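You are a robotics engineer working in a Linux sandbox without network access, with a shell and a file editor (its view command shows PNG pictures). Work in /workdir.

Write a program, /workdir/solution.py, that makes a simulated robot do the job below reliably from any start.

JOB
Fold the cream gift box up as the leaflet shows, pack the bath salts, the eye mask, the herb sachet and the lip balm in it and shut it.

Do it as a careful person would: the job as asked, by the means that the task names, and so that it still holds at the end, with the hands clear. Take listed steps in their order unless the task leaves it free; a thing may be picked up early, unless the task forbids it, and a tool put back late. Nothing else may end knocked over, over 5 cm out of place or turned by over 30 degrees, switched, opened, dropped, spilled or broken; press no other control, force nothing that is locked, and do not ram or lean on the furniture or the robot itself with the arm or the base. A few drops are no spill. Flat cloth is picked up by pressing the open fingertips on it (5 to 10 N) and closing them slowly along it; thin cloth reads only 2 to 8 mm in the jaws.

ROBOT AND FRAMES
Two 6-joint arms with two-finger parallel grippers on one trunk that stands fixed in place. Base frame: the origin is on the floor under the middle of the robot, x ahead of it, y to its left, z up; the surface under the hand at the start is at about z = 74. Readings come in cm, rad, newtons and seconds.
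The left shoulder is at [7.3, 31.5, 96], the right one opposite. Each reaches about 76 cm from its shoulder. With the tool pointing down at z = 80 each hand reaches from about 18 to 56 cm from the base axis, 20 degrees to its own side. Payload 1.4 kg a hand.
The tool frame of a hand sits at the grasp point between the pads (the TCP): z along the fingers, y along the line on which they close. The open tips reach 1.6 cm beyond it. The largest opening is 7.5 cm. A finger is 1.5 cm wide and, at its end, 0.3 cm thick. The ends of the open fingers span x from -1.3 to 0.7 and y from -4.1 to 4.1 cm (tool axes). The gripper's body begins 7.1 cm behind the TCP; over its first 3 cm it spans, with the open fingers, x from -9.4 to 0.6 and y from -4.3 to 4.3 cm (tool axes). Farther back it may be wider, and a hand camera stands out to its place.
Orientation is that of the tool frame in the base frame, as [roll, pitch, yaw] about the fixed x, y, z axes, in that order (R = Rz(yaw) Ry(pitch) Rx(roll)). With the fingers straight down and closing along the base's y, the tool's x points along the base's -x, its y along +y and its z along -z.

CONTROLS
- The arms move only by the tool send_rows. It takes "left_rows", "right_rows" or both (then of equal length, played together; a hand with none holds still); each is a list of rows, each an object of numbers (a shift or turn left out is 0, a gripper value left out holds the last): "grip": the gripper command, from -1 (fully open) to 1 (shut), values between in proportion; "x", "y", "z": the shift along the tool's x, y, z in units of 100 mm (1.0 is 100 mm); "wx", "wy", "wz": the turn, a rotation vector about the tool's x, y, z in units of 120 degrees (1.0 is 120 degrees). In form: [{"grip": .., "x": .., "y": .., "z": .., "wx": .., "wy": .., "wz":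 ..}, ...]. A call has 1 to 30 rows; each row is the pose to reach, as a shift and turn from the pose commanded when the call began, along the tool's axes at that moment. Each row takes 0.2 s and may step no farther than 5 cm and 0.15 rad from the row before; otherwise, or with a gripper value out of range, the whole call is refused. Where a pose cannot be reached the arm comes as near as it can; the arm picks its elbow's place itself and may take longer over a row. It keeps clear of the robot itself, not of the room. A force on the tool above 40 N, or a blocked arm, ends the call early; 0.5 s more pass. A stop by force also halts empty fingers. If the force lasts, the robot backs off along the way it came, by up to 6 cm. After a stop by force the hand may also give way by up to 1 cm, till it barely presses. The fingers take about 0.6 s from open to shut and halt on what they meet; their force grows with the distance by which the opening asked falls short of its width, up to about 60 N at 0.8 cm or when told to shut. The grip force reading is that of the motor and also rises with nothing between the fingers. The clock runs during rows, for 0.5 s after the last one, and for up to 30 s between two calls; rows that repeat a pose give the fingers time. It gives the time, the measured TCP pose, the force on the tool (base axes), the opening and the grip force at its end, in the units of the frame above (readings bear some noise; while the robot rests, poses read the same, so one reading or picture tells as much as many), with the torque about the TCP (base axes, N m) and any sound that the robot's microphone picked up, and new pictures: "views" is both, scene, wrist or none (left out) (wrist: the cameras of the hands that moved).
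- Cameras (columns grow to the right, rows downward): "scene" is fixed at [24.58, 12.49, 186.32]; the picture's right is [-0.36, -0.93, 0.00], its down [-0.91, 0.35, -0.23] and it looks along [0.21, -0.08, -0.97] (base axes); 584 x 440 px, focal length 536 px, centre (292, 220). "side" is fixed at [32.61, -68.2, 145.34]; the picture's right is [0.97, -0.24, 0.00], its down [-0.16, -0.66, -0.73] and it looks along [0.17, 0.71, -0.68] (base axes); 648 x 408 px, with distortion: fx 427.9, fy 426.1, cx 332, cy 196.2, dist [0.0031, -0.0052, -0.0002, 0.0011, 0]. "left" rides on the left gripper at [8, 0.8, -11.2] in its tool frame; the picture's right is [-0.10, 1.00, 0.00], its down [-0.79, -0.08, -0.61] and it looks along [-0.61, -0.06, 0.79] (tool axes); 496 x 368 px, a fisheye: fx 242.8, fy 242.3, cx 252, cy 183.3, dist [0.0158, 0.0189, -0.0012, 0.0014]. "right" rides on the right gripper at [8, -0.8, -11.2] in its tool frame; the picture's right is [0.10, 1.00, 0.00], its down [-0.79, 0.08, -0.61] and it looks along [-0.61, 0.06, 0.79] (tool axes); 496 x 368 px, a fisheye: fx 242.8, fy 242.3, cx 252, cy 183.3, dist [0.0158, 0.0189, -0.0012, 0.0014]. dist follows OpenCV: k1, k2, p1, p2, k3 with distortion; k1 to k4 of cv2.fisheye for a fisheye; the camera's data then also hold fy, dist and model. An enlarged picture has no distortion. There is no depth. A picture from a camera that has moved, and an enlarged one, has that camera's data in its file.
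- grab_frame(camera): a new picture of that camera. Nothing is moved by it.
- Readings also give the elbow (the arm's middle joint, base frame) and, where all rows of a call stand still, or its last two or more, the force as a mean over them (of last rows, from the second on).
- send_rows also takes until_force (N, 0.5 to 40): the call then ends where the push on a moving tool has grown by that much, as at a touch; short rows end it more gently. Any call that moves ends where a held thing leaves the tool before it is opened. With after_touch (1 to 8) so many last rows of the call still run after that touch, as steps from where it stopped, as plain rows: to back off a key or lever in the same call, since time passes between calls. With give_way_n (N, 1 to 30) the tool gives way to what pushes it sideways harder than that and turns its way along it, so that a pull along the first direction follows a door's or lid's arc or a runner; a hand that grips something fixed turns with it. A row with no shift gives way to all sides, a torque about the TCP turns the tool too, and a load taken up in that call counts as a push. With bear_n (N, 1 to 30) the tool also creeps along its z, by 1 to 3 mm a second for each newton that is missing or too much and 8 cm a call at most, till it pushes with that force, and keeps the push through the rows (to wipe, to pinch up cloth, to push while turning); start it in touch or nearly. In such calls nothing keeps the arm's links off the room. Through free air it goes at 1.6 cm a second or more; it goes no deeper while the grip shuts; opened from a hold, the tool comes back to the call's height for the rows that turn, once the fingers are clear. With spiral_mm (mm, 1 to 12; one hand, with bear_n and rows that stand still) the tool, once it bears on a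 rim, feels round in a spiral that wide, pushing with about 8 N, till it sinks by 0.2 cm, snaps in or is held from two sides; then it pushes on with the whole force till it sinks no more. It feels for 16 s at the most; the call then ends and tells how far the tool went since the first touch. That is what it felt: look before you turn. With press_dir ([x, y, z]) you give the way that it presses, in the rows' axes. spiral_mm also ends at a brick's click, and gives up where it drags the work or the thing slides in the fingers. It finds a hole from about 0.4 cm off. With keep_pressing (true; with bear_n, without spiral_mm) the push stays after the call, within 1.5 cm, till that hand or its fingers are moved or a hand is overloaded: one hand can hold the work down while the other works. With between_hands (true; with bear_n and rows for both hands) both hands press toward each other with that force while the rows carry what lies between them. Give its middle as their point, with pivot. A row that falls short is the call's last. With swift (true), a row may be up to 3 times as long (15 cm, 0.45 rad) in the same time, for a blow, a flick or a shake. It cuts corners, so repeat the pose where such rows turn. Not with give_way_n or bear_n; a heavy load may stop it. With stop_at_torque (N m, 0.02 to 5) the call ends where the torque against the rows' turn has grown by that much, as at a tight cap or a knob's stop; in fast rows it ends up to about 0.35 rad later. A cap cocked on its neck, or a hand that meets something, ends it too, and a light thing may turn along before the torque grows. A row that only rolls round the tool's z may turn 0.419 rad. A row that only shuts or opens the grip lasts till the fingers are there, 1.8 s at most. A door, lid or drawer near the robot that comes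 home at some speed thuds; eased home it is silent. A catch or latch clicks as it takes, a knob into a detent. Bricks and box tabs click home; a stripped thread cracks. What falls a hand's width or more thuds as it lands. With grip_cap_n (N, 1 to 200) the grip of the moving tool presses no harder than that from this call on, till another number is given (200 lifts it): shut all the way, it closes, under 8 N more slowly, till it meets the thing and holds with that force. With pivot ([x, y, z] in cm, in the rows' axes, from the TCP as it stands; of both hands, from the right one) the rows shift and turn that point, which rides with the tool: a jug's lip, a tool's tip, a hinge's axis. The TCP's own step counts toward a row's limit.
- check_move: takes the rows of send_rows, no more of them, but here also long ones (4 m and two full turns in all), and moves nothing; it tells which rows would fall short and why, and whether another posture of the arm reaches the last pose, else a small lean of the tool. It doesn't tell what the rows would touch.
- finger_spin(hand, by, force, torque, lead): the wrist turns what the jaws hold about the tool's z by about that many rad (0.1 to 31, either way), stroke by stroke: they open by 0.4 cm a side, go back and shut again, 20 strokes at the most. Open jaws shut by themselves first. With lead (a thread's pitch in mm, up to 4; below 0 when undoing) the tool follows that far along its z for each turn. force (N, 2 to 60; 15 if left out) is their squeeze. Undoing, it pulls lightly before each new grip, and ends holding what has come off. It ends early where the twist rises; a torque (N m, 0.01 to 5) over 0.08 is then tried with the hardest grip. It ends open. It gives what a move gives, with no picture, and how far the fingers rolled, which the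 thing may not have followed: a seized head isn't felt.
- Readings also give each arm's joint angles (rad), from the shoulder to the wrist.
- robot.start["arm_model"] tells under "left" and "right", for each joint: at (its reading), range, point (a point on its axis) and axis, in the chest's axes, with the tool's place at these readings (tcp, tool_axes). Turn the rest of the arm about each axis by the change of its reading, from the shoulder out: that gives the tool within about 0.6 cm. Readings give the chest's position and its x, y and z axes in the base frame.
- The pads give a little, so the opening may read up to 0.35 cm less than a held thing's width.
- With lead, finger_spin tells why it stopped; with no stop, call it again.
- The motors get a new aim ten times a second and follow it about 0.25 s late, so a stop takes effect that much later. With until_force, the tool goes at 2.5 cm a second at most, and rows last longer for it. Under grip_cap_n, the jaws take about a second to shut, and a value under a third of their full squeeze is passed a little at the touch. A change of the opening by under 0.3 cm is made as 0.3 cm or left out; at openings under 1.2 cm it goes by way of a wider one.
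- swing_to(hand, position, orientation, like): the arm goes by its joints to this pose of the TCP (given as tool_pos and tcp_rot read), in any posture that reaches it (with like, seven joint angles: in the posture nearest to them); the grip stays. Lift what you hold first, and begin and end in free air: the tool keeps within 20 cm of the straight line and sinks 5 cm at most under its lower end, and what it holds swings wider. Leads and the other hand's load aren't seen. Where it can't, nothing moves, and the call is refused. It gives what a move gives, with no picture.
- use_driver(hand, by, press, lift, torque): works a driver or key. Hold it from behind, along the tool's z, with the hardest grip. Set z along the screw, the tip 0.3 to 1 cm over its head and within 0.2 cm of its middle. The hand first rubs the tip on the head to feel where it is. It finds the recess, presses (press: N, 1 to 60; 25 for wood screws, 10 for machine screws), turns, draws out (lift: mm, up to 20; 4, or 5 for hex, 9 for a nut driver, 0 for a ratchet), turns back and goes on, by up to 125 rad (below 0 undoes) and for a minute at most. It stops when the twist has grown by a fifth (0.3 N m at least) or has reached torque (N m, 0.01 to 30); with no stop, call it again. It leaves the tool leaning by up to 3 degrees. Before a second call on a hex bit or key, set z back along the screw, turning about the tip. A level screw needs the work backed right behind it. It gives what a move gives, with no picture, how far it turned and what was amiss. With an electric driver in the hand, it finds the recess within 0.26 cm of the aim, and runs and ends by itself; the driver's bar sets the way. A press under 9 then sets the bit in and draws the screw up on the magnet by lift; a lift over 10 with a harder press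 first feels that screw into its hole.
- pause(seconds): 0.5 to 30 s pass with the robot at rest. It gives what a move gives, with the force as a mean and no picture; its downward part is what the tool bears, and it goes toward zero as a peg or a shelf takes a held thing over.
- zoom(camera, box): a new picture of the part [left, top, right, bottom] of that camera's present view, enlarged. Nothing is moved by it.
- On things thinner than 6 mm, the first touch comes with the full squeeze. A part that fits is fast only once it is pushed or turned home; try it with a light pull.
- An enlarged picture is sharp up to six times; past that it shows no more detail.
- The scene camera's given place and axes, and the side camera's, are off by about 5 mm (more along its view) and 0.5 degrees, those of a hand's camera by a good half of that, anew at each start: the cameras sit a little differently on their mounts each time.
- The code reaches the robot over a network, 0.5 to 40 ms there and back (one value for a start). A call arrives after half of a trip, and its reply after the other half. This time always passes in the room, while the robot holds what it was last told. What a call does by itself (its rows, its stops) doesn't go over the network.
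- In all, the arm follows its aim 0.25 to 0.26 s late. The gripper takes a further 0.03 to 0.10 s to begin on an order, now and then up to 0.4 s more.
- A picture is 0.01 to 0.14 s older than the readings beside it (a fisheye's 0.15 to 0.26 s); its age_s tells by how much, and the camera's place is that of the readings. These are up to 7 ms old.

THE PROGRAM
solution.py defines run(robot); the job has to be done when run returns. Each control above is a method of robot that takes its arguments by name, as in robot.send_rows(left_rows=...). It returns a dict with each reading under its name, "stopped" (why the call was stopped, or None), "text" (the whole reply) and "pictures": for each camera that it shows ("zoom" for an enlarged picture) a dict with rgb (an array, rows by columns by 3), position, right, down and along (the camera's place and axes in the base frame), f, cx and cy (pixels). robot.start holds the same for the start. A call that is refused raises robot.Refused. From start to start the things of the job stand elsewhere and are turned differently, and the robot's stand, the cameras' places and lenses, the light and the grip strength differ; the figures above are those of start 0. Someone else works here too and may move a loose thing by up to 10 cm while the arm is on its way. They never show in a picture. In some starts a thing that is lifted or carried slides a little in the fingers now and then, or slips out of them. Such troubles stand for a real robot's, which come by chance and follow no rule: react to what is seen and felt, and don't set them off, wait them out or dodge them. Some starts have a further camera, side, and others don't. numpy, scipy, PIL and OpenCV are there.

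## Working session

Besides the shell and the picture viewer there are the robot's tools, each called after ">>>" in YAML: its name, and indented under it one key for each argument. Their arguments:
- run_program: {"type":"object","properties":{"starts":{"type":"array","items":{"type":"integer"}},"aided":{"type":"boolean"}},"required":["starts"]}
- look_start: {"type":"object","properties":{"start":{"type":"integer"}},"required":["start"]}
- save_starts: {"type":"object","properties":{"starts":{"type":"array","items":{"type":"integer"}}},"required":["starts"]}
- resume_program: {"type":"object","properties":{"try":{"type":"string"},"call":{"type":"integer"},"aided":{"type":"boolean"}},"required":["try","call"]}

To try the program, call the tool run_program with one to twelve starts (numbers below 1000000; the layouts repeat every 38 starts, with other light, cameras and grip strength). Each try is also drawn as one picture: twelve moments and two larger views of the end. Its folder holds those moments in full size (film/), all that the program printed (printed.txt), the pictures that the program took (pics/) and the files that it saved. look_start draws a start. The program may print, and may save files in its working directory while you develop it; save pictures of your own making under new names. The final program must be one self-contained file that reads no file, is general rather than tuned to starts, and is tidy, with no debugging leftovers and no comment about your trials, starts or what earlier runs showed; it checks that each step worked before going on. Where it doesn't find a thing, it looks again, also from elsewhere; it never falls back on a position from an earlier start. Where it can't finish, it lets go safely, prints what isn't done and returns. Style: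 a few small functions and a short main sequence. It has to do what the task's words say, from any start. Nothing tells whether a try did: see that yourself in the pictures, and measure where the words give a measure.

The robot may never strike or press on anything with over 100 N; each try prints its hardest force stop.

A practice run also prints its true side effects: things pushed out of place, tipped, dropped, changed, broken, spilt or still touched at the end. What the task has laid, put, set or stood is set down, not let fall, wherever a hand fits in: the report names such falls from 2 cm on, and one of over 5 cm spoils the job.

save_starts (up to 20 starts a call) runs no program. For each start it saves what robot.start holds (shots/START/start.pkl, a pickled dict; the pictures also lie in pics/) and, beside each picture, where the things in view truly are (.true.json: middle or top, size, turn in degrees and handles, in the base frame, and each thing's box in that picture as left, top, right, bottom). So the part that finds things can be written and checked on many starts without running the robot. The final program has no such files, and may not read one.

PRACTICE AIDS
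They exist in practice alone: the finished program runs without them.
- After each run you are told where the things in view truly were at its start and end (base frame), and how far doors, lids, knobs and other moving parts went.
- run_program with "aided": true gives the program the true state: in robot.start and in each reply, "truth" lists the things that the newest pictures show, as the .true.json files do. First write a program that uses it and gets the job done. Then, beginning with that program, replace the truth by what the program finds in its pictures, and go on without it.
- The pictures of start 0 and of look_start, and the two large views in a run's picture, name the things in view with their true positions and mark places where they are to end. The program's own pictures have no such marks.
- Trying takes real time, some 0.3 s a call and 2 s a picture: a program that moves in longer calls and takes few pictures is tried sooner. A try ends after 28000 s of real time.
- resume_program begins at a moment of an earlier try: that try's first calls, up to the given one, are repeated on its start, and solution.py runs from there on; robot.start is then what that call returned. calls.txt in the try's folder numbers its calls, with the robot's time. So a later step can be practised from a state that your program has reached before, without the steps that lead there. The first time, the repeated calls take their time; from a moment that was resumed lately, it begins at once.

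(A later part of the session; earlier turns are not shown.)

```bash
cd /workdir; export OMP_NUM_THREADS=1 OPENBLAS_NUM_THREADS=1; for a in "76 775 818" "71 712 752" "51 778 822"; do echo "# $a"; python3 tools/sh.py 99 $a 6; done; for s in 51 71; do awk '/^== pack/{on=1} /^Taking/{if(on)exit} on' runs/099_start$s/notes.txt | grep locate | tail -4| cut -c1-150; done
```

```text
# 76 775 818
775 90 69 60 | r 0.3 5.5 6.2 F -2 -2 d 2.7 | l -0.4 -8.0 3.4 F 0 0 box -0.1
790 90 67 67 | r 0.1 5.3 5.6 F -1 -2 d 2.7 | l 0.2 -7.8 8.7 F 1 -0 box 0.0
791 90 68 74 | r 0.1 5.3 5.6 F -1 -2 d 2.7 | l 0.2 -7.5 8.4 F 1 -1 box 0.0
792 90 68 82 | r 0.1 5.3 5.6 F -1 -2 d 2.7 | l 0.3 -7.1 8.2 F 2 -0 box 0.0
793 90 68 88 | r 0.1 5.3 5.6 F -1 -2 d 2.7 | l 0.3 -6.8 8.2 F 3 -0 box 0.0
794 85 74 90 | r 0.1 5.3 5.6 F -1 -2 d 3.1 | l -0.1 -6.0 8.7 F 3 0 box 0.0
796 85 74 98 | r 0.1 5.2 5.6 F -1 -2 d 3.2 | l -0.1 -6.0 8.2 F 4 -1 box 0.1
797 86 78 98 | r 0.3 5.0 5.5 F -3 -3 d 3.3 | l 0.0 -6.0 8.2 F 4 -1 box 0.1
801 87 85 92 | r 0.3 4.6 5.0 F -3 -3 d 3.6 | l 0.3 -6.6 6.5 F 4 0 box 0.3
805 87 89 90 | r 0.3 4.7 4.6 F -2 -3 d 3.5 | l 0.4 -8.8 6.0 F 0 0 box 0.1
808 88 95 85 | r 0.3 4.7 4.6 F -2 -3 d 3.5 | l 0.1 -4.8 4.9 F 0 -4 box 0.1
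809 88 95 85 | r 0.3 4.7 4.6 F -2 -3 d 3.5 | l 0.0 -4.7 4.9 F 0 -8 box 0.1
811 88 95 85 | r 0.3 4.7 4.7 F 0 0 d 3.4 | l 0.0 -4.7 4.9 F 0 -8 box 0.1
813 88 95 85 | r 1.0 5.8 10.6 F 0 0 d 6.0 | l 0.2 -4.7 4.9 F 0 0 box 0.1
# 71 712 752
712 90 66 60 | r 0.4 5.4 6.4 F -2 -2 d 2.8 | l 0.0 -11.2 11.0 F 0 0 box -0.1
724 90 66 73 | r 0.3 5.2 5.6 F -1 -2 d 2.8 | l 0.2 -7.1 9.1 F 2 -0 box 0.0
726 90 66 85 | r 0.3 5.2 5.6 F -1 -2 d 2.8 | l 0.1 -6.7 8.8 F 3 -0 box 0.0
727 88 69 91 | r 0.3 5.2 5.6 F -1 -2 d 2.9 | l -0.2 -6.1 9.1 F 3 -0 box 0.0
730 86 77 77 | r 0.3 5.0 5.5 F -3 -3 d 3.3 | l -0.3 -6.0 8.9 F 4 -2 box 0.2
740 90 80 64 | r 0.3 5.1 5.6 F -2 -3 d 2.9 | l -0.1 -6.3 7.7 F 4 0 box 0.1
741 90 83 58 | r 0.2 5.5 5.6 F -2 -3 d 2.5 | l 0.1 -5.4 6.9 F 4 -2 box -0.3
742 90 83 51 | r 0.1 5.6 5.6 F -2 -3 d 2.4 | l 0.3 -8.3 6.1 F 0 0 box -0.4
747 90 87 30 | r 0.1 5.6 5.6 F -2 -3 d 2.4 | l -0.0 -4.1 5.9 F 0 -3 box -0.4
748 90 85 44 | r 0.1 5.6 5.6 F -2 -3 d 2.4 | l -0.1 -4.1 6.3 F 0 0 box -0.4
751 86 78 52 | r 0.6 5.7 5.7 F 0 0 d 2.7 | l 0.1 -7.2 8.4 F 0 0 box -0.4
# 51 778 822
779 90 76 62 | r -1.3 6.5 5.1 F -1 -2 d 1.4 | l -2.2 -10.1 10.8 F 0 0 box -0.7
780 90 70 62 | r -1.3 6.4 5.5 F -3 -1 d 1.5 | l -2.0 -9.3 10.8 F 0 0 box -1.4
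781 90 64 62 | r -1.5 6.5 5.6 F -3 -1 d 1.5 | l -2.2 -8.6 10.8 F 0 0 box -2.1
789 85 72 70 | r -1.5 5.0 5.5 F -2 -1 d 3.4 | l -1.7 -7.5 8.6 F 1 -0 box 0.1
790 85 72 78 | r -1.5 5.0 5.5 F -2 -1 d 3.4 | l -1.7 -7.1 8.4 F 2 -0 box 0.1
791 85 72 85 | r -1.4 4.8 5.5 F -2 -1 d 3.6 | l -1.6 -6.9 8.2 F 2 0 box 0.3
796 90 78 63 | r -1.3 3.4 4.8 F -3 -3 d 4.5 | l -1.7 -6.5 8.8 F 4 -0 box 1.5
798 90 85 45 | r -1.3 3.4 4.8 F -3 -3 d 4.5 | l -1.0 -5.7 6.3 F 4 -2 box 1.5
800 90 85 45 | r -1.0 3.4 4.3 F -3 -3 d 4.6 | l -1.1 -5.6 6.4 F 4 1 box 1.4
805 90 85 44 | r -1.2 3.3 4.7 F -2 -3 d 4.6 | l -1.7 -9.2 6.4 F 0 0 box 0.8
810 90 87 27 | r -1.2 3.3 4.7 F -2 -3 d 4.6 | l -1.6 -5.2 5.9 F 0 -4 box 0.8
811 90 86 30 | r -1.2 3.3 4.7 F -2 -3 d 4.6 | l -1.4 -5.2 6.0 F 0 0 box 0.8
814 90 86 38 | r -1.2 3.2 4.6 F 0 0 d 4.6 | l -0.5 -8.3 8.0 F 0 0 box 0.8
815 86 78 52 | r -0.2 5.1 7.6 F 0 0 d 4.1 | l -0.5 -8.3 8.0 F 0 0 box 0.7
817 84 67 52 | r -0.2 5.1 7.6 F 0 0 d 4.2 | l 37.1 -38.7 19.9 F 0 0 box 0.7
818 52 52 52 | r 1.0 39.2 20.0 F 0 0 d 32.4 | l 37.1 -38.7 19.9 F 0 0 box 0.7
820 46 50 61 | r 0.4 0.0 13.8 F 0 0 d 15.2 | l 37.7 -36.8 19.9 F 0 0 box 0.0
  locate 748 [0.98, 0.9] moved 0.2 left [-0.07 -0.43 -0.07] off -1.0 -0.9 -1.0 inner=102(98) top=77(81)
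  locate 752 [0.92, 0.0, 0.93, 0.0] moved 0.1 right [-0.07  0.07 -0.  ] off -1.0 -0.8 -1.1 inner=102(98) top=77(81)
  locate 778 [0.98, 0.94] moved 0.9 right [0.19 0.65 0.1 ] off -1.0 -0.9 -1.0 bE+=84(90) inner=102(98) top=77(81) bE-=86(90)
  locate 784 [0.49, 0.86] moved 0.9 left [ 0.05  1.4  -0.07] off -1.7 -2.2 -0.1 bE+=83(90) inner=102(98) top=77(81)
  locate 684 [0.99, 0.95] moved 0.0 left [-0.12  0.05  0.13] off -0.1 -0.1 -0.1 b=15(11) flap=66(60)
  locate 688 [0.94, 0.0, 0.94, 0.0] moved 0.0 right [-0.   -0.02 -0.01] off -0.1 0.0 -0.0 b=15(11) flap=66(60)
  locate 714 [0.93, 0.89] moved 0.5 right [-0.19  0.22  0.21] off 0.0 0.2 -0.1 bE+=84(90) bE-=80(90) flap=64(60)
  locate 719 [0.94, 0.95] moved 0.4 left [ 0.21  0.38 -0.03] off -0.0 -0.0 0.4 bE+=84(90) bE-=80(90)
```

```bash
cd /workdir && ls runs | tail -15 && wc src/*.py && cat src/pack.py
```

```text
092_start65
092_start69
093_start49
097_start54
098_start39
099_start100
099_start107
099_start42
099_start51
099_start52
099_start61
099_start71
099_start76
099_start84
099_start86
   166    860   7502 src/arm.py
    67    440   3066 src/body.py
    36    212   1495 src/cam.py
   107    656   8910 src/dev.py
    13     32    787 src/e40.py
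    18     45   1179 src/e41.py
    20     55   1338 src/e42.py
    17     50   1206 src/e43.py
    25     78   1137 src/e44.py
    23     66   1122 src/e45.py
     9     47    561 src/e50.py
     4      9    199 src/e60.py
     1    114    792 src/edges.py
   247   1579  12391 src/est.py
   433   2917  22395 src/fold.py
   159    791   5296 src/kin.py
     2      4    248 src/m1.py
     4      7    104 src/m2.py
    58    394   2910 src/model.py
   312   1937  15013 src/pack.py
   125    784   5787 src/place.py
   270   1670  13120 src/plan.py
   164   1185   9080 src/see.py
   163    874   7332 src/watch.py
  2443  14806 122970 total


# ---------------------------------------------------------------- packing

BERTHS = list(product((-3.7, 3.7), (-2.7, 3.6)))
INSIDE = np.array([[-8.5, -7.05], [8.5, 7.4]])
GIFT_GRIP = 8.0
CARRY_HEIGHT = TABLE + 9.0
GRASPS = [((pitch / 35) ** 2 + (roll / 8) ** 2, (camera, pitch, roll))
          for camera, pitch, roll in product((1, -1), (0, 15, 30, 42, -15), (0, 9, -9))]


def grasp(camera, pitch, roll):
    """The hand's pose in a gift's own frame, with the jaws across its width."""
    R = turn(UP, 90 - 90 * camera) @ turn([1, 0, 0], roll) @ turn([0, 1, 0], pitch) @ frame(-UP, [1, 0, 0])
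    return rigid(R, R @ [0.5, 0, 0.5])


def berth_pose(name, berth, way, pitch, roll):
    """A gift in the box; it may be set down on one edge first."""
    R = turn(UP, way) @ turn([1, 0, 0], roll) @ turn([0, 1, 0], pitch)
    return rigid(R, [*berth, CARD + np.abs(R[2]) @ GIFTS[name].size / 2])


def reach_cost(work, arm, pose, width):
    """For fingers that go down among the gifts."""
    if joint_margin(arm.hand, pose) < 0.06:
        return np.inf
    return awkward(work, arm.hand, joints_for(arm.hand, shifted(pose, 3.5 * UP)), width, work.panels({}))[0]


def plan_packing(work, name, berth):
    """The cost, the arm, its grasp and the gift's pose in the box."""
    width, options = GIFTS[name].size[1], []
    for arm, (cost, option) in product(work.arms, GRASPS):
        cost += reach_cost(work, arm, placed(work.gifts[name]) @ grasp(*option), OPEN)
        options += [(cost + (pitch / 10) ** 2 + (roll / 15) ** 2, (arm, grasp(*option), berth_pose(name, berth, way, pitch, roll)))
                    for way, pitch, roll in product((0, 180), (0, -10, 10), (0, -12, 12)) if cost < UNFIT]

    def cost(option, budget):
        pose = option[2] @ option[1]
        return stroke_cost(work, option[0], [Step(pose, width + 1, {}), Step(shifted(pose, 7 * UP), width + 1, {})], ("floor",))[0]

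    best, lowest = cheapest(options, cost)
    return (lowest, *(best or (None,) * 3))


def next_gift(work, names):
    """The plan for the first of these gifts; the berths are shared out so that the others get in, too."""
    free = [berth for berth in BERTHS if berth not in work.packed.values()]
    plans = {pair: plan_packing(work, *pair) for pair in product(names, free)}
    berths = min(permutations(free), key=lambda berths: sum(min(plans[pair][0], 20 + 10 * (pair[0] == names[0])) for pair in zip(names, berths)))
    return (*plans[names[0], berths[0]], names[0], berths[0])


def grasp_cost(work, place):
    return min(cost + reach_cost(work, arm, placed(place) @ grasp(*option), OPEN) for arm, (cost, option) in product(work.arms, GRASPS))


def plan_fetching(work, name):
    """The cost, where on the board a far gift is best put, the arm and its grasp. That may be by the ends, or askew."""
    def cost(option, budget):
        return max(reach_cost(work, option[0], placed(place) @ option[1], OPEN) for place in (here, there))

    here = work.gifts[name]
    there = min((np.array([*carry(work.board, [0, y, 0])[:2], *here[2:]]) for y in range(-11, 12, 2)),
                key=lambda place: grasp_cost(work, place) + abs(np.linalg.norm(place - here) - 6) / 8)
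    options = product(work.arms, (90, 0, 12, -12, 24, -24), (1, -1), (15, 30, 42, 51, 58, 64, -20, -33), (0, 7, -7), (0, 1, -1))
    best, lowest = cheapest([((pitch / 35) ** 2 + (roll / 8) ** 2 + abs(aside) + (skew / 20) ** 2 * (skew < 90),
                              (arm, rigid(turn(UP, skew), [0, 0, 0.1]) @ shifted(grasp(camera, pitch, roll), [aside, 0, 0]), GIFTS[name].size[skew < 90]))
                             for arm, skew, camera, pitch, roll, aside in options], cost)
    return (lowest, there, *(best or (None,) * 3))


def draw_nearer(work, name):
    cost, there, arm, held, width = plan_fetching(work, name)
    if cost > UNFIT:
        raise Trouble(f"the {name} is out of reach")
    if pick(work, arm, name, held, width):
        lower(arm, placed(there) @ held, 3.5)
        work.gifts[name] = there
        see_gift(work, hand_view(work, arm), name)


def pick(work, arm, name, held, width):
    """Comes over a gift, following it if it has been moved, and takes it up. Tells whether it is in the hand."""
    park(work, arm.partner)
    for _ in range(3):
        if reach_cost(work, arm, placed(work.gifts[name]) @ held, OPEN) > UNFIT:
            return False
        travel(work, arm, shifted(placed(work.gifts[name]) @ held, 3.5 * UP), min(width + 2.6, OPEN))
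        if see_gift(work, hand_view(work, arm), name) < 1.5:
            break
    else:
        return False
    pose = placed(work.gifts[name]) @ held
    arm.move(shifted(pose, 2.5 * UP), pace=1.0)
    arm.settle(0.12)
    arm.move(pose, pace=0.6)
    arm.settle(0.25)
    arm.grip(0, hold=4, squeeze=GIFT_GRIP)
    gripped = abs(arm.width - width) < 0.6
    if not gripped:
        arm.grip(OPEN)
    arm.shift(3.5 * UP, pace=1.2)
    return gripped and abs(arm.width - width) < 0.6


def lower(arm, pose, height):
    """Comes down from that height, sets a gift down, lets go of it and rises again."""
    arm.move(shifted(pose, height * UP), shifted(pose, 3 * UP), pace=1.0)
    arm.settle(0.15)
    arm.move(shifted(pose, 0.8 * UP), pace=0.5)
    arm.settle(0.15)
    arm.move(pose, pace=0.4, push=-1.5 * UP, hold=1)
    arm.press(0 * UP)
    arm.grip(min(arm.width + 1.6, OPEN), hold=1)
    arm.shift(height * UP, pace=1.2)


def put_in(work, arm, name, held, target):
    """Carries a gift into the box, following the box if it has been moved."""
    arm.move(arm.goal @ rigid(np.eye(3), (CARRY_HEIGHT - arm.goal[2, 3]) / arm.goal[2, 2] * UP), pace=1.5)
    for _ in range(3):
        travel(work, arm, at_height(work.belief.box @ target @ held, CARRY_HEIGHT))
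        view = hand_view(work, arm)
        if arm.width < GIFTS[name].size[1] - 0.7:
            return
        if locate(work, [box_view(work), view]) < 2:
            return lower(arm, work.belief.box @ target @ find_in_hand(view, name, held), 7.5)
    raise Trouble("the box doesn't stay in its place")


def pack_gift(work, arm, held, target, name):
    """If the gift can't be taken to the box, it is put back."""
    if pick(work, arm, name, held, GIFTS[name].size[1]):
        try:
            put_in(work, arm, name, held, target)
        except Trouble:
            with suppress(Trouble):
                travel(work, arm, shifted(placed(work.gifts[name]) @ held, 7 * UP))
            lower(arm, placed(work.gifts[name]) @ held, 7.0)
        view = hand_view(work, arm)
        locate(work, [box_view(work), view])
        see_gift(work, view, name)
        if room_beside(work, name) < -0.5:
            seek_gifts(work, [name])


def room_beside(work, name):
    """The least gap between a gift and the box's walls; negative if it isn't within them."""
    corners = carry(inverse(work.belief.box) @ placed(work.gifts[name]), CORNERS * GIFTS[name].size)[:, :2]
    return min((corners - INSIDE[0]).min(), (INSIDE[1] - corners).min())


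def pack(work):
    let_go(work)
    for attempt in range(14):
        left = [name for name in GIFTS if name not in work.packed]
        near = [name for name in left if grasp_cost(work, work.gifts[name]) < 2.5]
        if not left:
            return
        if not near:
            draw_nearer(work, min(left, key=lambda name: work.gifts[name][0]))
            continue
        arm, held, target, name, berth = with_room(work, FOR_PACKING, lambda: next_gift(work, near))
        pack_gift(work, arm, held, target, name)
        if room_beside(work, name) > -0.5:
            work.packed[name] = berth
    raise Trouble("the gifts don't get into the box")


# ---------------------------------------------------------------- shutting

FRONT = ("front", "top", "inner", "front ear+", "front ear-")
BACK = ("back", "lid", "back ear+", "back ear-")
AJAR = 67           # the lid is held so while the other hand comes to the tuck flap
TUCKED = 110        # bent so far, the flap passes behind the front wall


def rolled(roll, pitch, camera):
    return turn([1, 0, 0], roll) @ turn([0, 1, 0], pitch) @ frame(-UP, [camera, 0, 0])


def lowering_steps(now, spot, pitch, camera):
    """Shut fingers push on the lid close to the hinge: the wings clear the ears only once the back wall is upright."""
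    stops, steps = [(now["back"], now["lid"], min(now["back"] + now["lid"] - 117, -25), 0)], []
    stops += [(back, max(lid, now["lid"]), *more) for back, lid, *more in ((58, 42, -32, 3.5), (91, 50, -25, 5))
              if back > min(now["back"] + 10, 80)]
    for back, lid, roll, load in stages(*stops, by=4):
        angles = {"back": back, "lid": lid}
        panel = folded(angles)["lid"]
        steps.append(Step(rigid(rolled(roll, pitch, camera), carry(panel, [spot, 15.7, -0.05])), 0.0, angles, panel[:3, :3], load))
    return [steps[0]._replace(pose=shifted(steps[0].pose, steps[0].axes @ [0, 2, -2])), *steps]


def astride(lid, spot, pitch, camera, lift=0.0):
    """Open jaws over the hinge: one fingertip holds the lid at that angle, the other backs the wall unless it is lifted."""
    roll = (lid - 104) / 1.06 + 15 * lift
    tip = [spot, 7.9 + 0.9 * lift, 3.6 + 1.7 * lift] - turn([1, 0, 0], roll)[:, 1] * OPEN / 2
    return Step(rigid(rolled(roll, pitch, camera), tip), OPEN, {"back": 89, "lid": lid}, turn([1, 0, 0], 89 + lid), 2.0)


def tuck_step(stop, lid, flap, lever, load=0.0):
    """The hand that backed the box pushes on the tuck flap's outer face, so far from its crease."""
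    angles = {"back": 89, "lid": lid, "flap": flap}
    panel = folded(angles)["flap"]
    return Step(rigid(stop[:3, :3], carry(panel, [stop[0, 3], 27.6 + lever, -0.1])), 0.0, angles, panel[:3, :3], load)


def choose_stop(work, arm, steps, others):
    """Shut fingers before the front wall, leaning away from it; the box would slide off otherwise."""
    def cost(stop, budget):
        keys = [Step(stop, 0.0, {}), tuck_step(stop, AJAR - 8, 30, 3), tuck_step(stop, AJAR, TUCKED, 3, 4), tuck_step(stop, 80, TUCKED, 2.6, 4)]
        return stroke_cost(work, arm, keys, ("flap", "lid", *FRONT), others)[0]

    return cheapest([((pitch / 30) ** 2 + abs(spot - steps[0].pose[0, 3]) / 3 + abs(roll - 50) / 20, rigid(rolled(roll, pitch, camera), [spot, -8.1, 3.3]))
                     for spot, camera, roll, pitch in product((0, -2, 2), (1, -1), (42, 50), (0, -15, 15, -30, 30))], cost)


def feel_lid(work, arm):
    """The lid's angle, as told by the fingertip that lies on it."""
    tips = carry(inverse(work.belief.box) @ arm.pose, [[0, side * OPEN / 2, 0] for side in (1, -1)])
    _, y, z = tips[tips[:, 1].argmin()] - [0, 8.05, 5.2]
    work.belief.assume("back", 89, 0.5)
    work.belief.assume("lid", np.degrees(np.arctan2(z, y)) % 360 - 89, 1.5)
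    return work.belief.angles["lid"]


def set_ajar(work):
    """One hand backs the box while the other lowers the lid. Returns that other arm, its option and the first one's pose."""
    def keys(option):
        steps = lowering_steps(work.belief.angles, *option)
        return [astride(85, *option), astride(AJAR, *option), astride(AJAR, *option, 1), *steps[::-4], *steps[:2]]

    options = [((pitch / 25) ** 2 + abs(spot) / 5, (spot, pitch, camera)) for spot, pitch, camera in product((0, -2, 2), (0, 12, -12, 24, -24), (1, -1))]
    arm, option, stop = with_room(work, FOR_SHUTTING, lambda: share_out(work, options, keys, BACK, choose_stop))
    stand_back(work, arm)
    travel(work, arm.partner, work.belief.box @ shifted(stop, [0, -1.8, 0]), 0)
    aim(work, arm.partner)
    arm.partner.move(work.belief.box @ stop, pace=0.4)
    travel(work, arm, work.belief.box @ lowering_steps(work.belief.angles, *option)[0].pose, 0)
    aim(work, arm)
    if not sweep(work, arm, lowering_steps(work.belief.angles, *option), stuck=2.0):
        raise Trouble("the lid catches on the walls")
    arm.move(work.belief.box @ astride(AJAR, *option, 1).pose, pace=0.15, push=work.turned([0, -2, -2]), width=(0, OPEN), hold=2)
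    arm.partner.move(*[work.belief.box @ shifted(stop, [0, -3, up]) for up in (0.5, 7.5)], pace=1.2)
    feel_lid(work, arm)
    work.note(arm, astride(AJAR, *option, 1), work.belief["lid"])
    aim(work, arm)
    sweep(work, arm, [astride(AJAR, *option, lift) for lift in (0.5, 0, 0)])
    if abs(feel_lid(work, arm) - AJAR) > 12:
        raise Trouble("the lid catches on the walls")
    return arm, option, stop


def tuck_in(work, holder, option, stop):
    """One hand bends the tuck flap in and follows it down behind the front wall as the other lowers the lid."""
    arm, rest, deep = holder.partner, work.belief.angles["flap"], TUCKED + 8 * work.caution
    aim(work, arm)
    lid = work.belief.angles["lid"]
    arm.move(work.belief.box @ tuck_step(stop, lid, rest - 28, 3.0).pose, pace=1.0)
    arm.settle(0.15)
    sweep(work, arm, [tuck_step(stop, lid, *row) for row in stages((rest - 5, 3.0, 0), (deep, 2.5, 3.0), (deep, 2.5, 3.5), by=8)])
    for goal, lever in ((71, 2.3), (75, 2.2), (79, 2.1), (83, 2.0)):
        sweep(work, holder, [astride(goal, *option)._replace(load=3.5, squeeze=-2.0)])
        step = tuck_step(stop, min(feel_lid(work, holder) + 2, 82), deep, lever, 4.0)
        sweep(work, arm, [step])
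    arm.move(*[work.belief.box @ shifted(stop, [0, out, 2.6]) for out in (1.1, -0.6)], pace=0.3)


def press_lid(work, arm, stop):
    """Lightly at first: a tuck flap that has stayed outside holds the lid up."""
    arm.move(*[work.belief.box @ shifted(stop, [0, out, up]) for out, up in ((-2, 3), (-2, 7), (3.6, 7))], pace=1.2)
    arm.settle(0.2)
    arm.move(work.belief.box @ shifted(stop, [0, 3.6, 1.8]), pace=0.4, push=-3.5 * UP, hold=2)
    work.note(arm, tuck_step(stop, 90, 90, 0), arm.force)
    if arm.lack[2] < -0.7:
        raise Trouble("the tuck flap catches on the front wall")
    arm.press(-8 * UP)
    work.robot.pause(seconds=3 * CREEP)
    work.note(arm, tuck_step(stop, 90, 90, 0), arm.force)
    for each in (arm.partner, arm):
        each.press(0 * UP)
        each.move(shifted(each.goal, 3 * UP - 3 * each.goal[:3, 2]), pace=0.7)
        work.note(each, tuck_step(stop, 90, 90, 0), arm.force)


def is_shut(work):
    """Whether the lid hides the gifts and lies level."""
    for name, angle in (("back", 88), ("lid", 93), ("flap", 86)):
        work.belief.assume(name, angle, 0.5)
    withdraw(work)
    view = box_view(work)
    cover = view.at(view.cream, carry(work.belief.box, plane(np.arange(-6, 6.1, 0.5), np.arange(-5, 6.1, 0.5), 5.0))).mean()
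    print("  cover", cover)
    if cover < 0.7:
        return False
    work.expected = {"lid": 92}
    inspect(work)
    return work.belief.angles["back"] + work.belief.angles["lid"] > 174


def shut(work):
    try:
        holder, option, stop = set_ajar(work)
        tuck_in(work, holder, option, stop)
        press_lid(work, holder.partner, stop)
        if not is_shut(work):
            raise Trouble("the lid doesn't stay shut")
    finally:
        work.expected = {"back": 48, "lid": 48, "flap": 65}
```

```bash
cd /workdir && cat src/plan.py
```

```text
# ---------------------------------------------------------------- choosing postures and ways

Step = namedtuple("Step", "pose width angles axes load squeeze base", defaults=(np.eye(3), 0.0, 0.0, "floor"))
Step.__doc__ = """A hand's pose in the box frame, its opening, the creases' angles by then, the pushed panel's axes (along
its crease, out from it, into it), the force that it should take, one to keep up towards the crease, and the panel
that lies on the table."""

PIN_FORCE = 24.0
MOST_PUSH = 15.0
ELBOW_RESERVE = np.array([0, 0, 0.18, 0, 0, 0])
FLOOR = list(product((-5.5, -3, 0, 3, 5.5), (-5, -2.5, 0, 2.5, 5)))
ON_FLOOR = [(0.0, spot) for spot in FLOOR]
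LEGS = {(6, 0): 0.0, (2, 0): 0.1, (0, 0): 0.2, (12, 0): 0.2, (0, 8): 0.2}    # a way's ends: cm up, cm back along the tool, and the cost
DETOURS = np.array([[0, -1, 0.3, 0.5, 0, 0], [0, 1, -1.6, 0.6, 0, 0], [0, 0, 0, 0, 0, 3]])    # joints' turns: up, outward, round


class Work:
    """The robot and what it knows of its workplace."""

    def __init__(self, robot):
        self.robot, self.belief = robot, Belief()
        self.arms = [Arm(robot, hand, self.belief) for hand in SIDE]
        self.arms[0].partner, self.arms[1].partner = self.arms[::-1]
        self.scene, self.tints = None, {}
        self.edge, self.board, self.things = 0.0, None, np.zeros((0, 4))
        self.gifts, self.packed, self.expected = {}, {}, {}
        self.holder, self.caution = None, 0.0

    def panels(self, angles, base="floor"):
        maps = folded({**self.belief.angles, **angles})
        return self.belief.box @ inverse(maps[base]) @ np.array(list(maps.values()))

    def card(self):
        """Points along the panels' edges, in the box frame."""
        return place_points(np.array(list(folded(self.belief.angles).values()))[EDGE_PANEL], EDGE_POINT)[::3]

    def turned(self, vector):
        return self.belief.box[:3, :3] @ vector

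    def on_table(self, point):
        """How far behind the table's edge a point of the box frame lies."""
        return carry(self.belief.box, point)[0] - self.edge

    def ground(self, x, y):
        """The height of the board, the box's floor or the table."""
        if self.board is None or np.all(np.abs(carry(inverse(self.board), [x, y, TABLE])) < BOARD / 2):
            return TABLE + BOARD[2]
        return TABLE + CARD * np.all(np.abs(carry(inverse(self.belief.box), [x, y, TABLE])) < 8)


def bulk(arm):
    """The room that an arm takes up; the robot also keeps the other one clear of where it is aimed."""
    return np.vstack([arm_balls(arm.hand, q, arm.width) for q in (arm.wanted + arm.belief[arm.hand], joints_for(arm.hand, arm.aim))])


def crowding(work, balls, room, panels, touching, others, budget=np.inf):
    """What speaks against an arm's place, for what is near it."""
    gap = min(gaps_to_ledge(room, 1, TRUNK_FRONT, TRUNK_TOP).min() - 0.5, gap_between(balls[:-LINKS], balls[-1:]),
              *(gap_between(room, other) for other in others))
    cost = penalty(gap - work.caution, 1.0, 3.5) + penalty(gap_between(balls, work.things), 0.7, 2.5)
    if cost > budget:
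        return np.inf
    gaps, table = gaps_to_panels(balls, panels), gaps_to_ledge(balls, -1, work.edge, TABLE)
    fingers = np.arange(len(balls)) < 2 * len(FINGER)
    gaps[np.resize([name in touching for name in PANELS], len(gaps))] += 0.7 + 0.7 * fingers
    return cost + penalty(min(gaps.min(), (table + fingers).min()), 0.3, 1.3)


def awkward(work, hand, q, width, panels, touching=(), others=(), push=None, budget=np.inf):
    """What speaks against a posture (infinite if it can't be taken or is over budget), and the room that it takes up."""
    read = q - work.belief[hand]
    sent = read if push is None else read + push @ jacobian(hand, q)[:3] * (1 + FLEX) / STIFFNESS
    margin = np.min([read - JOINT_LOW - ELBOW_RESERVE, JOINT_HIGH - read, sent - JOINT_LOW, JOINT_HIGH - sent + 0.03]
                    / np.array([1, 1, 1.7, 1, 1, 0.8]))
    cost = penalty(margin, 0.04, 0.25)
    if margin < 0.01 or cost > budget:
        return np.inf, None
    balls = arm_balls(hand, q, width)
    room = np.vstack([balls, arm_balls(hand, sent, width)])
    return cost + crowding(work, balls, room, panels, touching, others, budget - cost), room


def stroke_cost(work, arm, steps, touching, others=()):
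    """The same for a whole stroke, judged by some of its steps."""
    total, room, postures = 0.0, [], []
    for step in steps:
        postures.append(joints_for(arm.hand, work.belief.box @ step.pose))
        if np.any((postures[-1] < JOINT_LOW) | (postures[-1] > JOINT_HIGH)):
            return np.inf, None
    for step, q in zip(steps, postures):
        push = work.turned(step.axes @ [0, -step.squeeze, step.load]) if step.load else None
        cost, balls = awkward(work, arm.hand, q, step.width, work.panels(step.angles, step.base), touching, others, push)
        if cost > UNFIT:
            return np.inf, None
        total, room = max(total, cost) + 0.2 * min(total, cost), room + [balls]
    return total, [np.vstack(room)]


def choose_pin(spots, work, arm, steps, others):
    """Where and how a hand best presses the card down, out of the way of a stroke. spots: (cost, (x, y))"""
    panels, side = np.vstack([work.panels(step.angles, step.base) for step in steps]), SIDE[arm.hand]
    options = [(cost + (tilt / 50) ** 2 + abs(camera) / 900, (spot, side * way, tilt, side * way + camera))
               for cost, spot in spots if work.on_table([*spot, 0]) > 2
               for way, tilt, camera in product(range(60, 181, 24), (12, 22, 31, 40), (0, -45, 45, -90, 90, 180))]
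    if arm is work.holder:
        here = carry(inverse(work.belief.box), arm.goal[:3, 3])[:2]
        options += [(cost - 1.0, "stay") for cost, spot in spots if np.linalg.norm(here - spot) < 1.5]

    def pose(option):
        return arm.goal if option == "stay" else rigid(lean(*option[1:]), carry(work.belief.box, [*option[0], CARD]))

    best, cost = cheapest(options, lambda option, budget: awkward(work, arm.hand, joints_for(arm.hand, pose(option)), 0, panels,
                                                                  (), others, -PIN_FORCE * UP, min(budget, UNFIT))[0])
    return None if best in (None, "stay") else inverse(work.belief.box) @ pose(best), cost


def share_out(work, options, keys, touching, choose_help):
    """The cost, the arm that works, its option and the helping hand's pose. keys(option) gives telling steps of the work."""
    best = (np.inf, None, None, None)
    for arm in work.arms:
        left = list(options)
        for _ in range(3):
            option, cost = cheapest(left, lambda option, _: stroke_cost(work, arm, keys(option), touching)[0])
            if cost >= best[0]:
                break
            if not choose_help:
                best = (cost, arm, option, None)
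                break
            steps, left = keys(option), [pair for pair in left if pair[1] != option]
            pin, more = choose_help(work, arm.partner, steps, stroke_cost(work, arm, steps, touching)[1])
            best = min(best, (cost + more, arm, option, pin), key=lambda plan: plan[0])
            if more < 1.5:
                break
    return best


def way(arm, pose, leave, arrive, *detour):
    """Joint readings that lead to a pose: straight out, across with a detour, straight in."""
    def off(end, up, back):
        return shifted(end, up * UP - back * end[:3, 2])

    first, bulge = arm.line(off(arm.goal, *leave), pace=2.0), detour @ DETOURS
    last = [arm.joints(off(pose, *row)) for row in np.linspace(arrive, (0, 0), sum(arrive) // 2 + 1)]
    turns = np.abs(last[0] - first[-1]) + 2 * np.abs(bulge)
    part = np.linspace(0, 1, int((turns / [0.075, 0.075, 0.1, 0.1, 0.12, 0.13]).max()) + 2)[1:-1, None]
    return first + list(first[-1] + part * (last[0] - first[-1]) + np.sin(np.pi * part) * bulge) + last


def travel(work, arm, pose, width=None, may_ask=True):
    """Takes a hand through free air to a pose; the other arm may be asked to make way."""
    panels, others = work.panels({}), [bulk(arm.partner)]
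    widths = (arm.width, arm.width if width is None else width)
    ends = np.array([arm.goal[:3, 3], pose[:3, 3]])

    def cost_at(q, opening):
        at_end = np.linalg.norm(ends - arm.true_pose(q)[:3, 3], axis=1).min() < 2.5
        balls = arm_balls(arm.hand, q + work.belief[arm.hand], opening)
        return crowding(work, balls, balls, panels, PANELS if at_end else (), others)

    def cost(option, budget):
        path, highest = way(arm, pose, *option), 0.0
        slack = np.minimum(path - JOINT_LOW - ELBOW_RESERVE, JOINT_HIGH - path)
        if np.any(slack.min(0) < np.minimum(spare, 0.06) - 0.01):
            return np.inf
        for k in sorted(range(len(path)), key=lambda k: k % 4):
            highest = max(highest, cost_at(path[k], np.interp(k, (0, len(path)), widths)) - anyway)
            if highest >= min(budget, UNFIT):
                return np.inf
        return highest

    postures = (arm.wanted, arm.joints(pose))
    anyway, spare = max(map(cost_at, postures, widths)), np.minimum(postures - JOINT_LOW - ELBOW_RESERVE, JOINT_HIGH - postures).min(0)
    options = product(LEGS, LEGS, (0, 0.15, 0.3, 0.5), (0, 0.25, -0.25), (0, 0.3, -0.3))
    best, _ = cheapest([(LEGS[option[0]] + LEGS[option[1]] + 1.5 * np.abs(option[2:]).sum(), option) for option in options], cost)
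    if best:
        arm.follow(way(arm, pose, *best), width=widths if abs(widths[1] - widths[0]) > 0.3 else None)
    elif may_ask and not work.holder:
        park(work, arm.partner, False)
        travel(work, arm, pose, width, False)
    else:
        raise Trouble(f"the {arm.hand} arm finds no clear way")


def park(work, arm, may_ask=True):
    pose = rigid(lean(0, 0, SIDE[arm.hand] * 140), [25, SIDE[arm.hand] * 43, 94])
    if apart(arm.goal, pose)[0] > 3:
        travel(work, arm, pose, None, may_ask)


def let_go(work):
    """Takes the hand that presses the card down off it."""
    arm, work.holder = work.holder, None
    if arm:
        arm.follow([arm.wanted] * 4)
        arm.shift(1.5 * UP)


def stand_back(work, arm):
    let_go(work)
    park(work, arm)


def pin_down(work, arm, pin):
    """Presses the card down with shut fingers; with no pin given, the hand stays on the present one."""
    if pin is None:
        return
    let_go(work)
    park(work, arm.partner)
    travel(work, arm, work.belief.box @ shifted(pin, 1.5 * UP), 0)
    aim(work, arm)
    arm.move(work.belief.box @ pin, pace=0.5)
    arm.press(-0.7 * PIN_FORCE * UP)
    arm.follow([arm.wanted] * 3, push=arm.push * np.clip(PIN_FORCE / max(arm.force[2], 1), 1.0, 1.6))
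    work.holder = arm


def brace(work, force):
    """The pressing hand also pushes that way (box frame), against what is to come."""
    arm = work.holder
    arm.follow([arm.wanted] * 2, push=work.turned(force) + arm.push[2] * UP)


def sweep(work, arm, steps, offset=0.0, stuck=np.inf):
    """Pushes a panel through the steps, adding force for as long as the fingertips lag. Tells whether they stayed on it
    and never lagged by as much as counts for stuck."""
    extra, width = np.zeros(3), arm.width
    for step in steps:
        axes = work.turned(step.axes)
        for _ in range(2):
            force = extra + axes @ [0, -step.squeeze, step.load]
            arm.move(shifted(work.belief.box @ step.pose, offset), push=force / max(1.0, np.linalg.norm(force) / MOST_PUSH),
                     pace=np.interp(step.squeeze, (3, 6, 10), (0.6, 0.3, 0.15)),
                     width=None if abs(step.width - width) < 0.3 else (width, step.width))
            width, (_, out, into) = step.width, arm.lack @ axes
            work.note(arm, step, force @ axes)
            if step.squeeze > 3.5 and out > 1.3 or not step.width and into < -2.8 or into > stuck:
                return False
            lag = axes @ [0, 0 if step.squeeze else out, max(into, 0)]
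            extra = 0.75 * extra + 2.5 * lag / max(1.0, np.linalg.norm(lag) / 1.2)
            if np.linalg.norm(lag) < 0.9:
                break
    return True


def withdraw(work):
    """Both hands let go, draw back and go to their parking places."""
    arms, work.holder = sorted(work.arms, key=lambda arm: arm is work.holder), None
    for arm in arms:
        if gaps_to_panels(hand_balls(arm.pose, arm.width), work.panels({})).min() < 5:
            with suppress(Trouble):
                arm.follow([arm.q] * 3, width=arm.width + 2.3 if 0.1 < arm.width < 2.2 else None)
                arm.move(arm.goal @ rigid(np.eye(3), -4 * UP), pace=1.0)
            arm.relax()
    for arm in arms + arms[:1]:
        with suppress(Trouble):
            park(work, arm, False)


def persist(work, job):
    """Does a job; after a mishap the hands withdraw, and it is taken up again with a fresh look and more room."""
    for work.caution in (0.0, 0.5, 1.0):
        try:
            return job(work)
        except Trouble as trouble:
            print("Taking it up again:", trouble)
            with suppress(Trouble):
                inspect(work)
    job(work)
```

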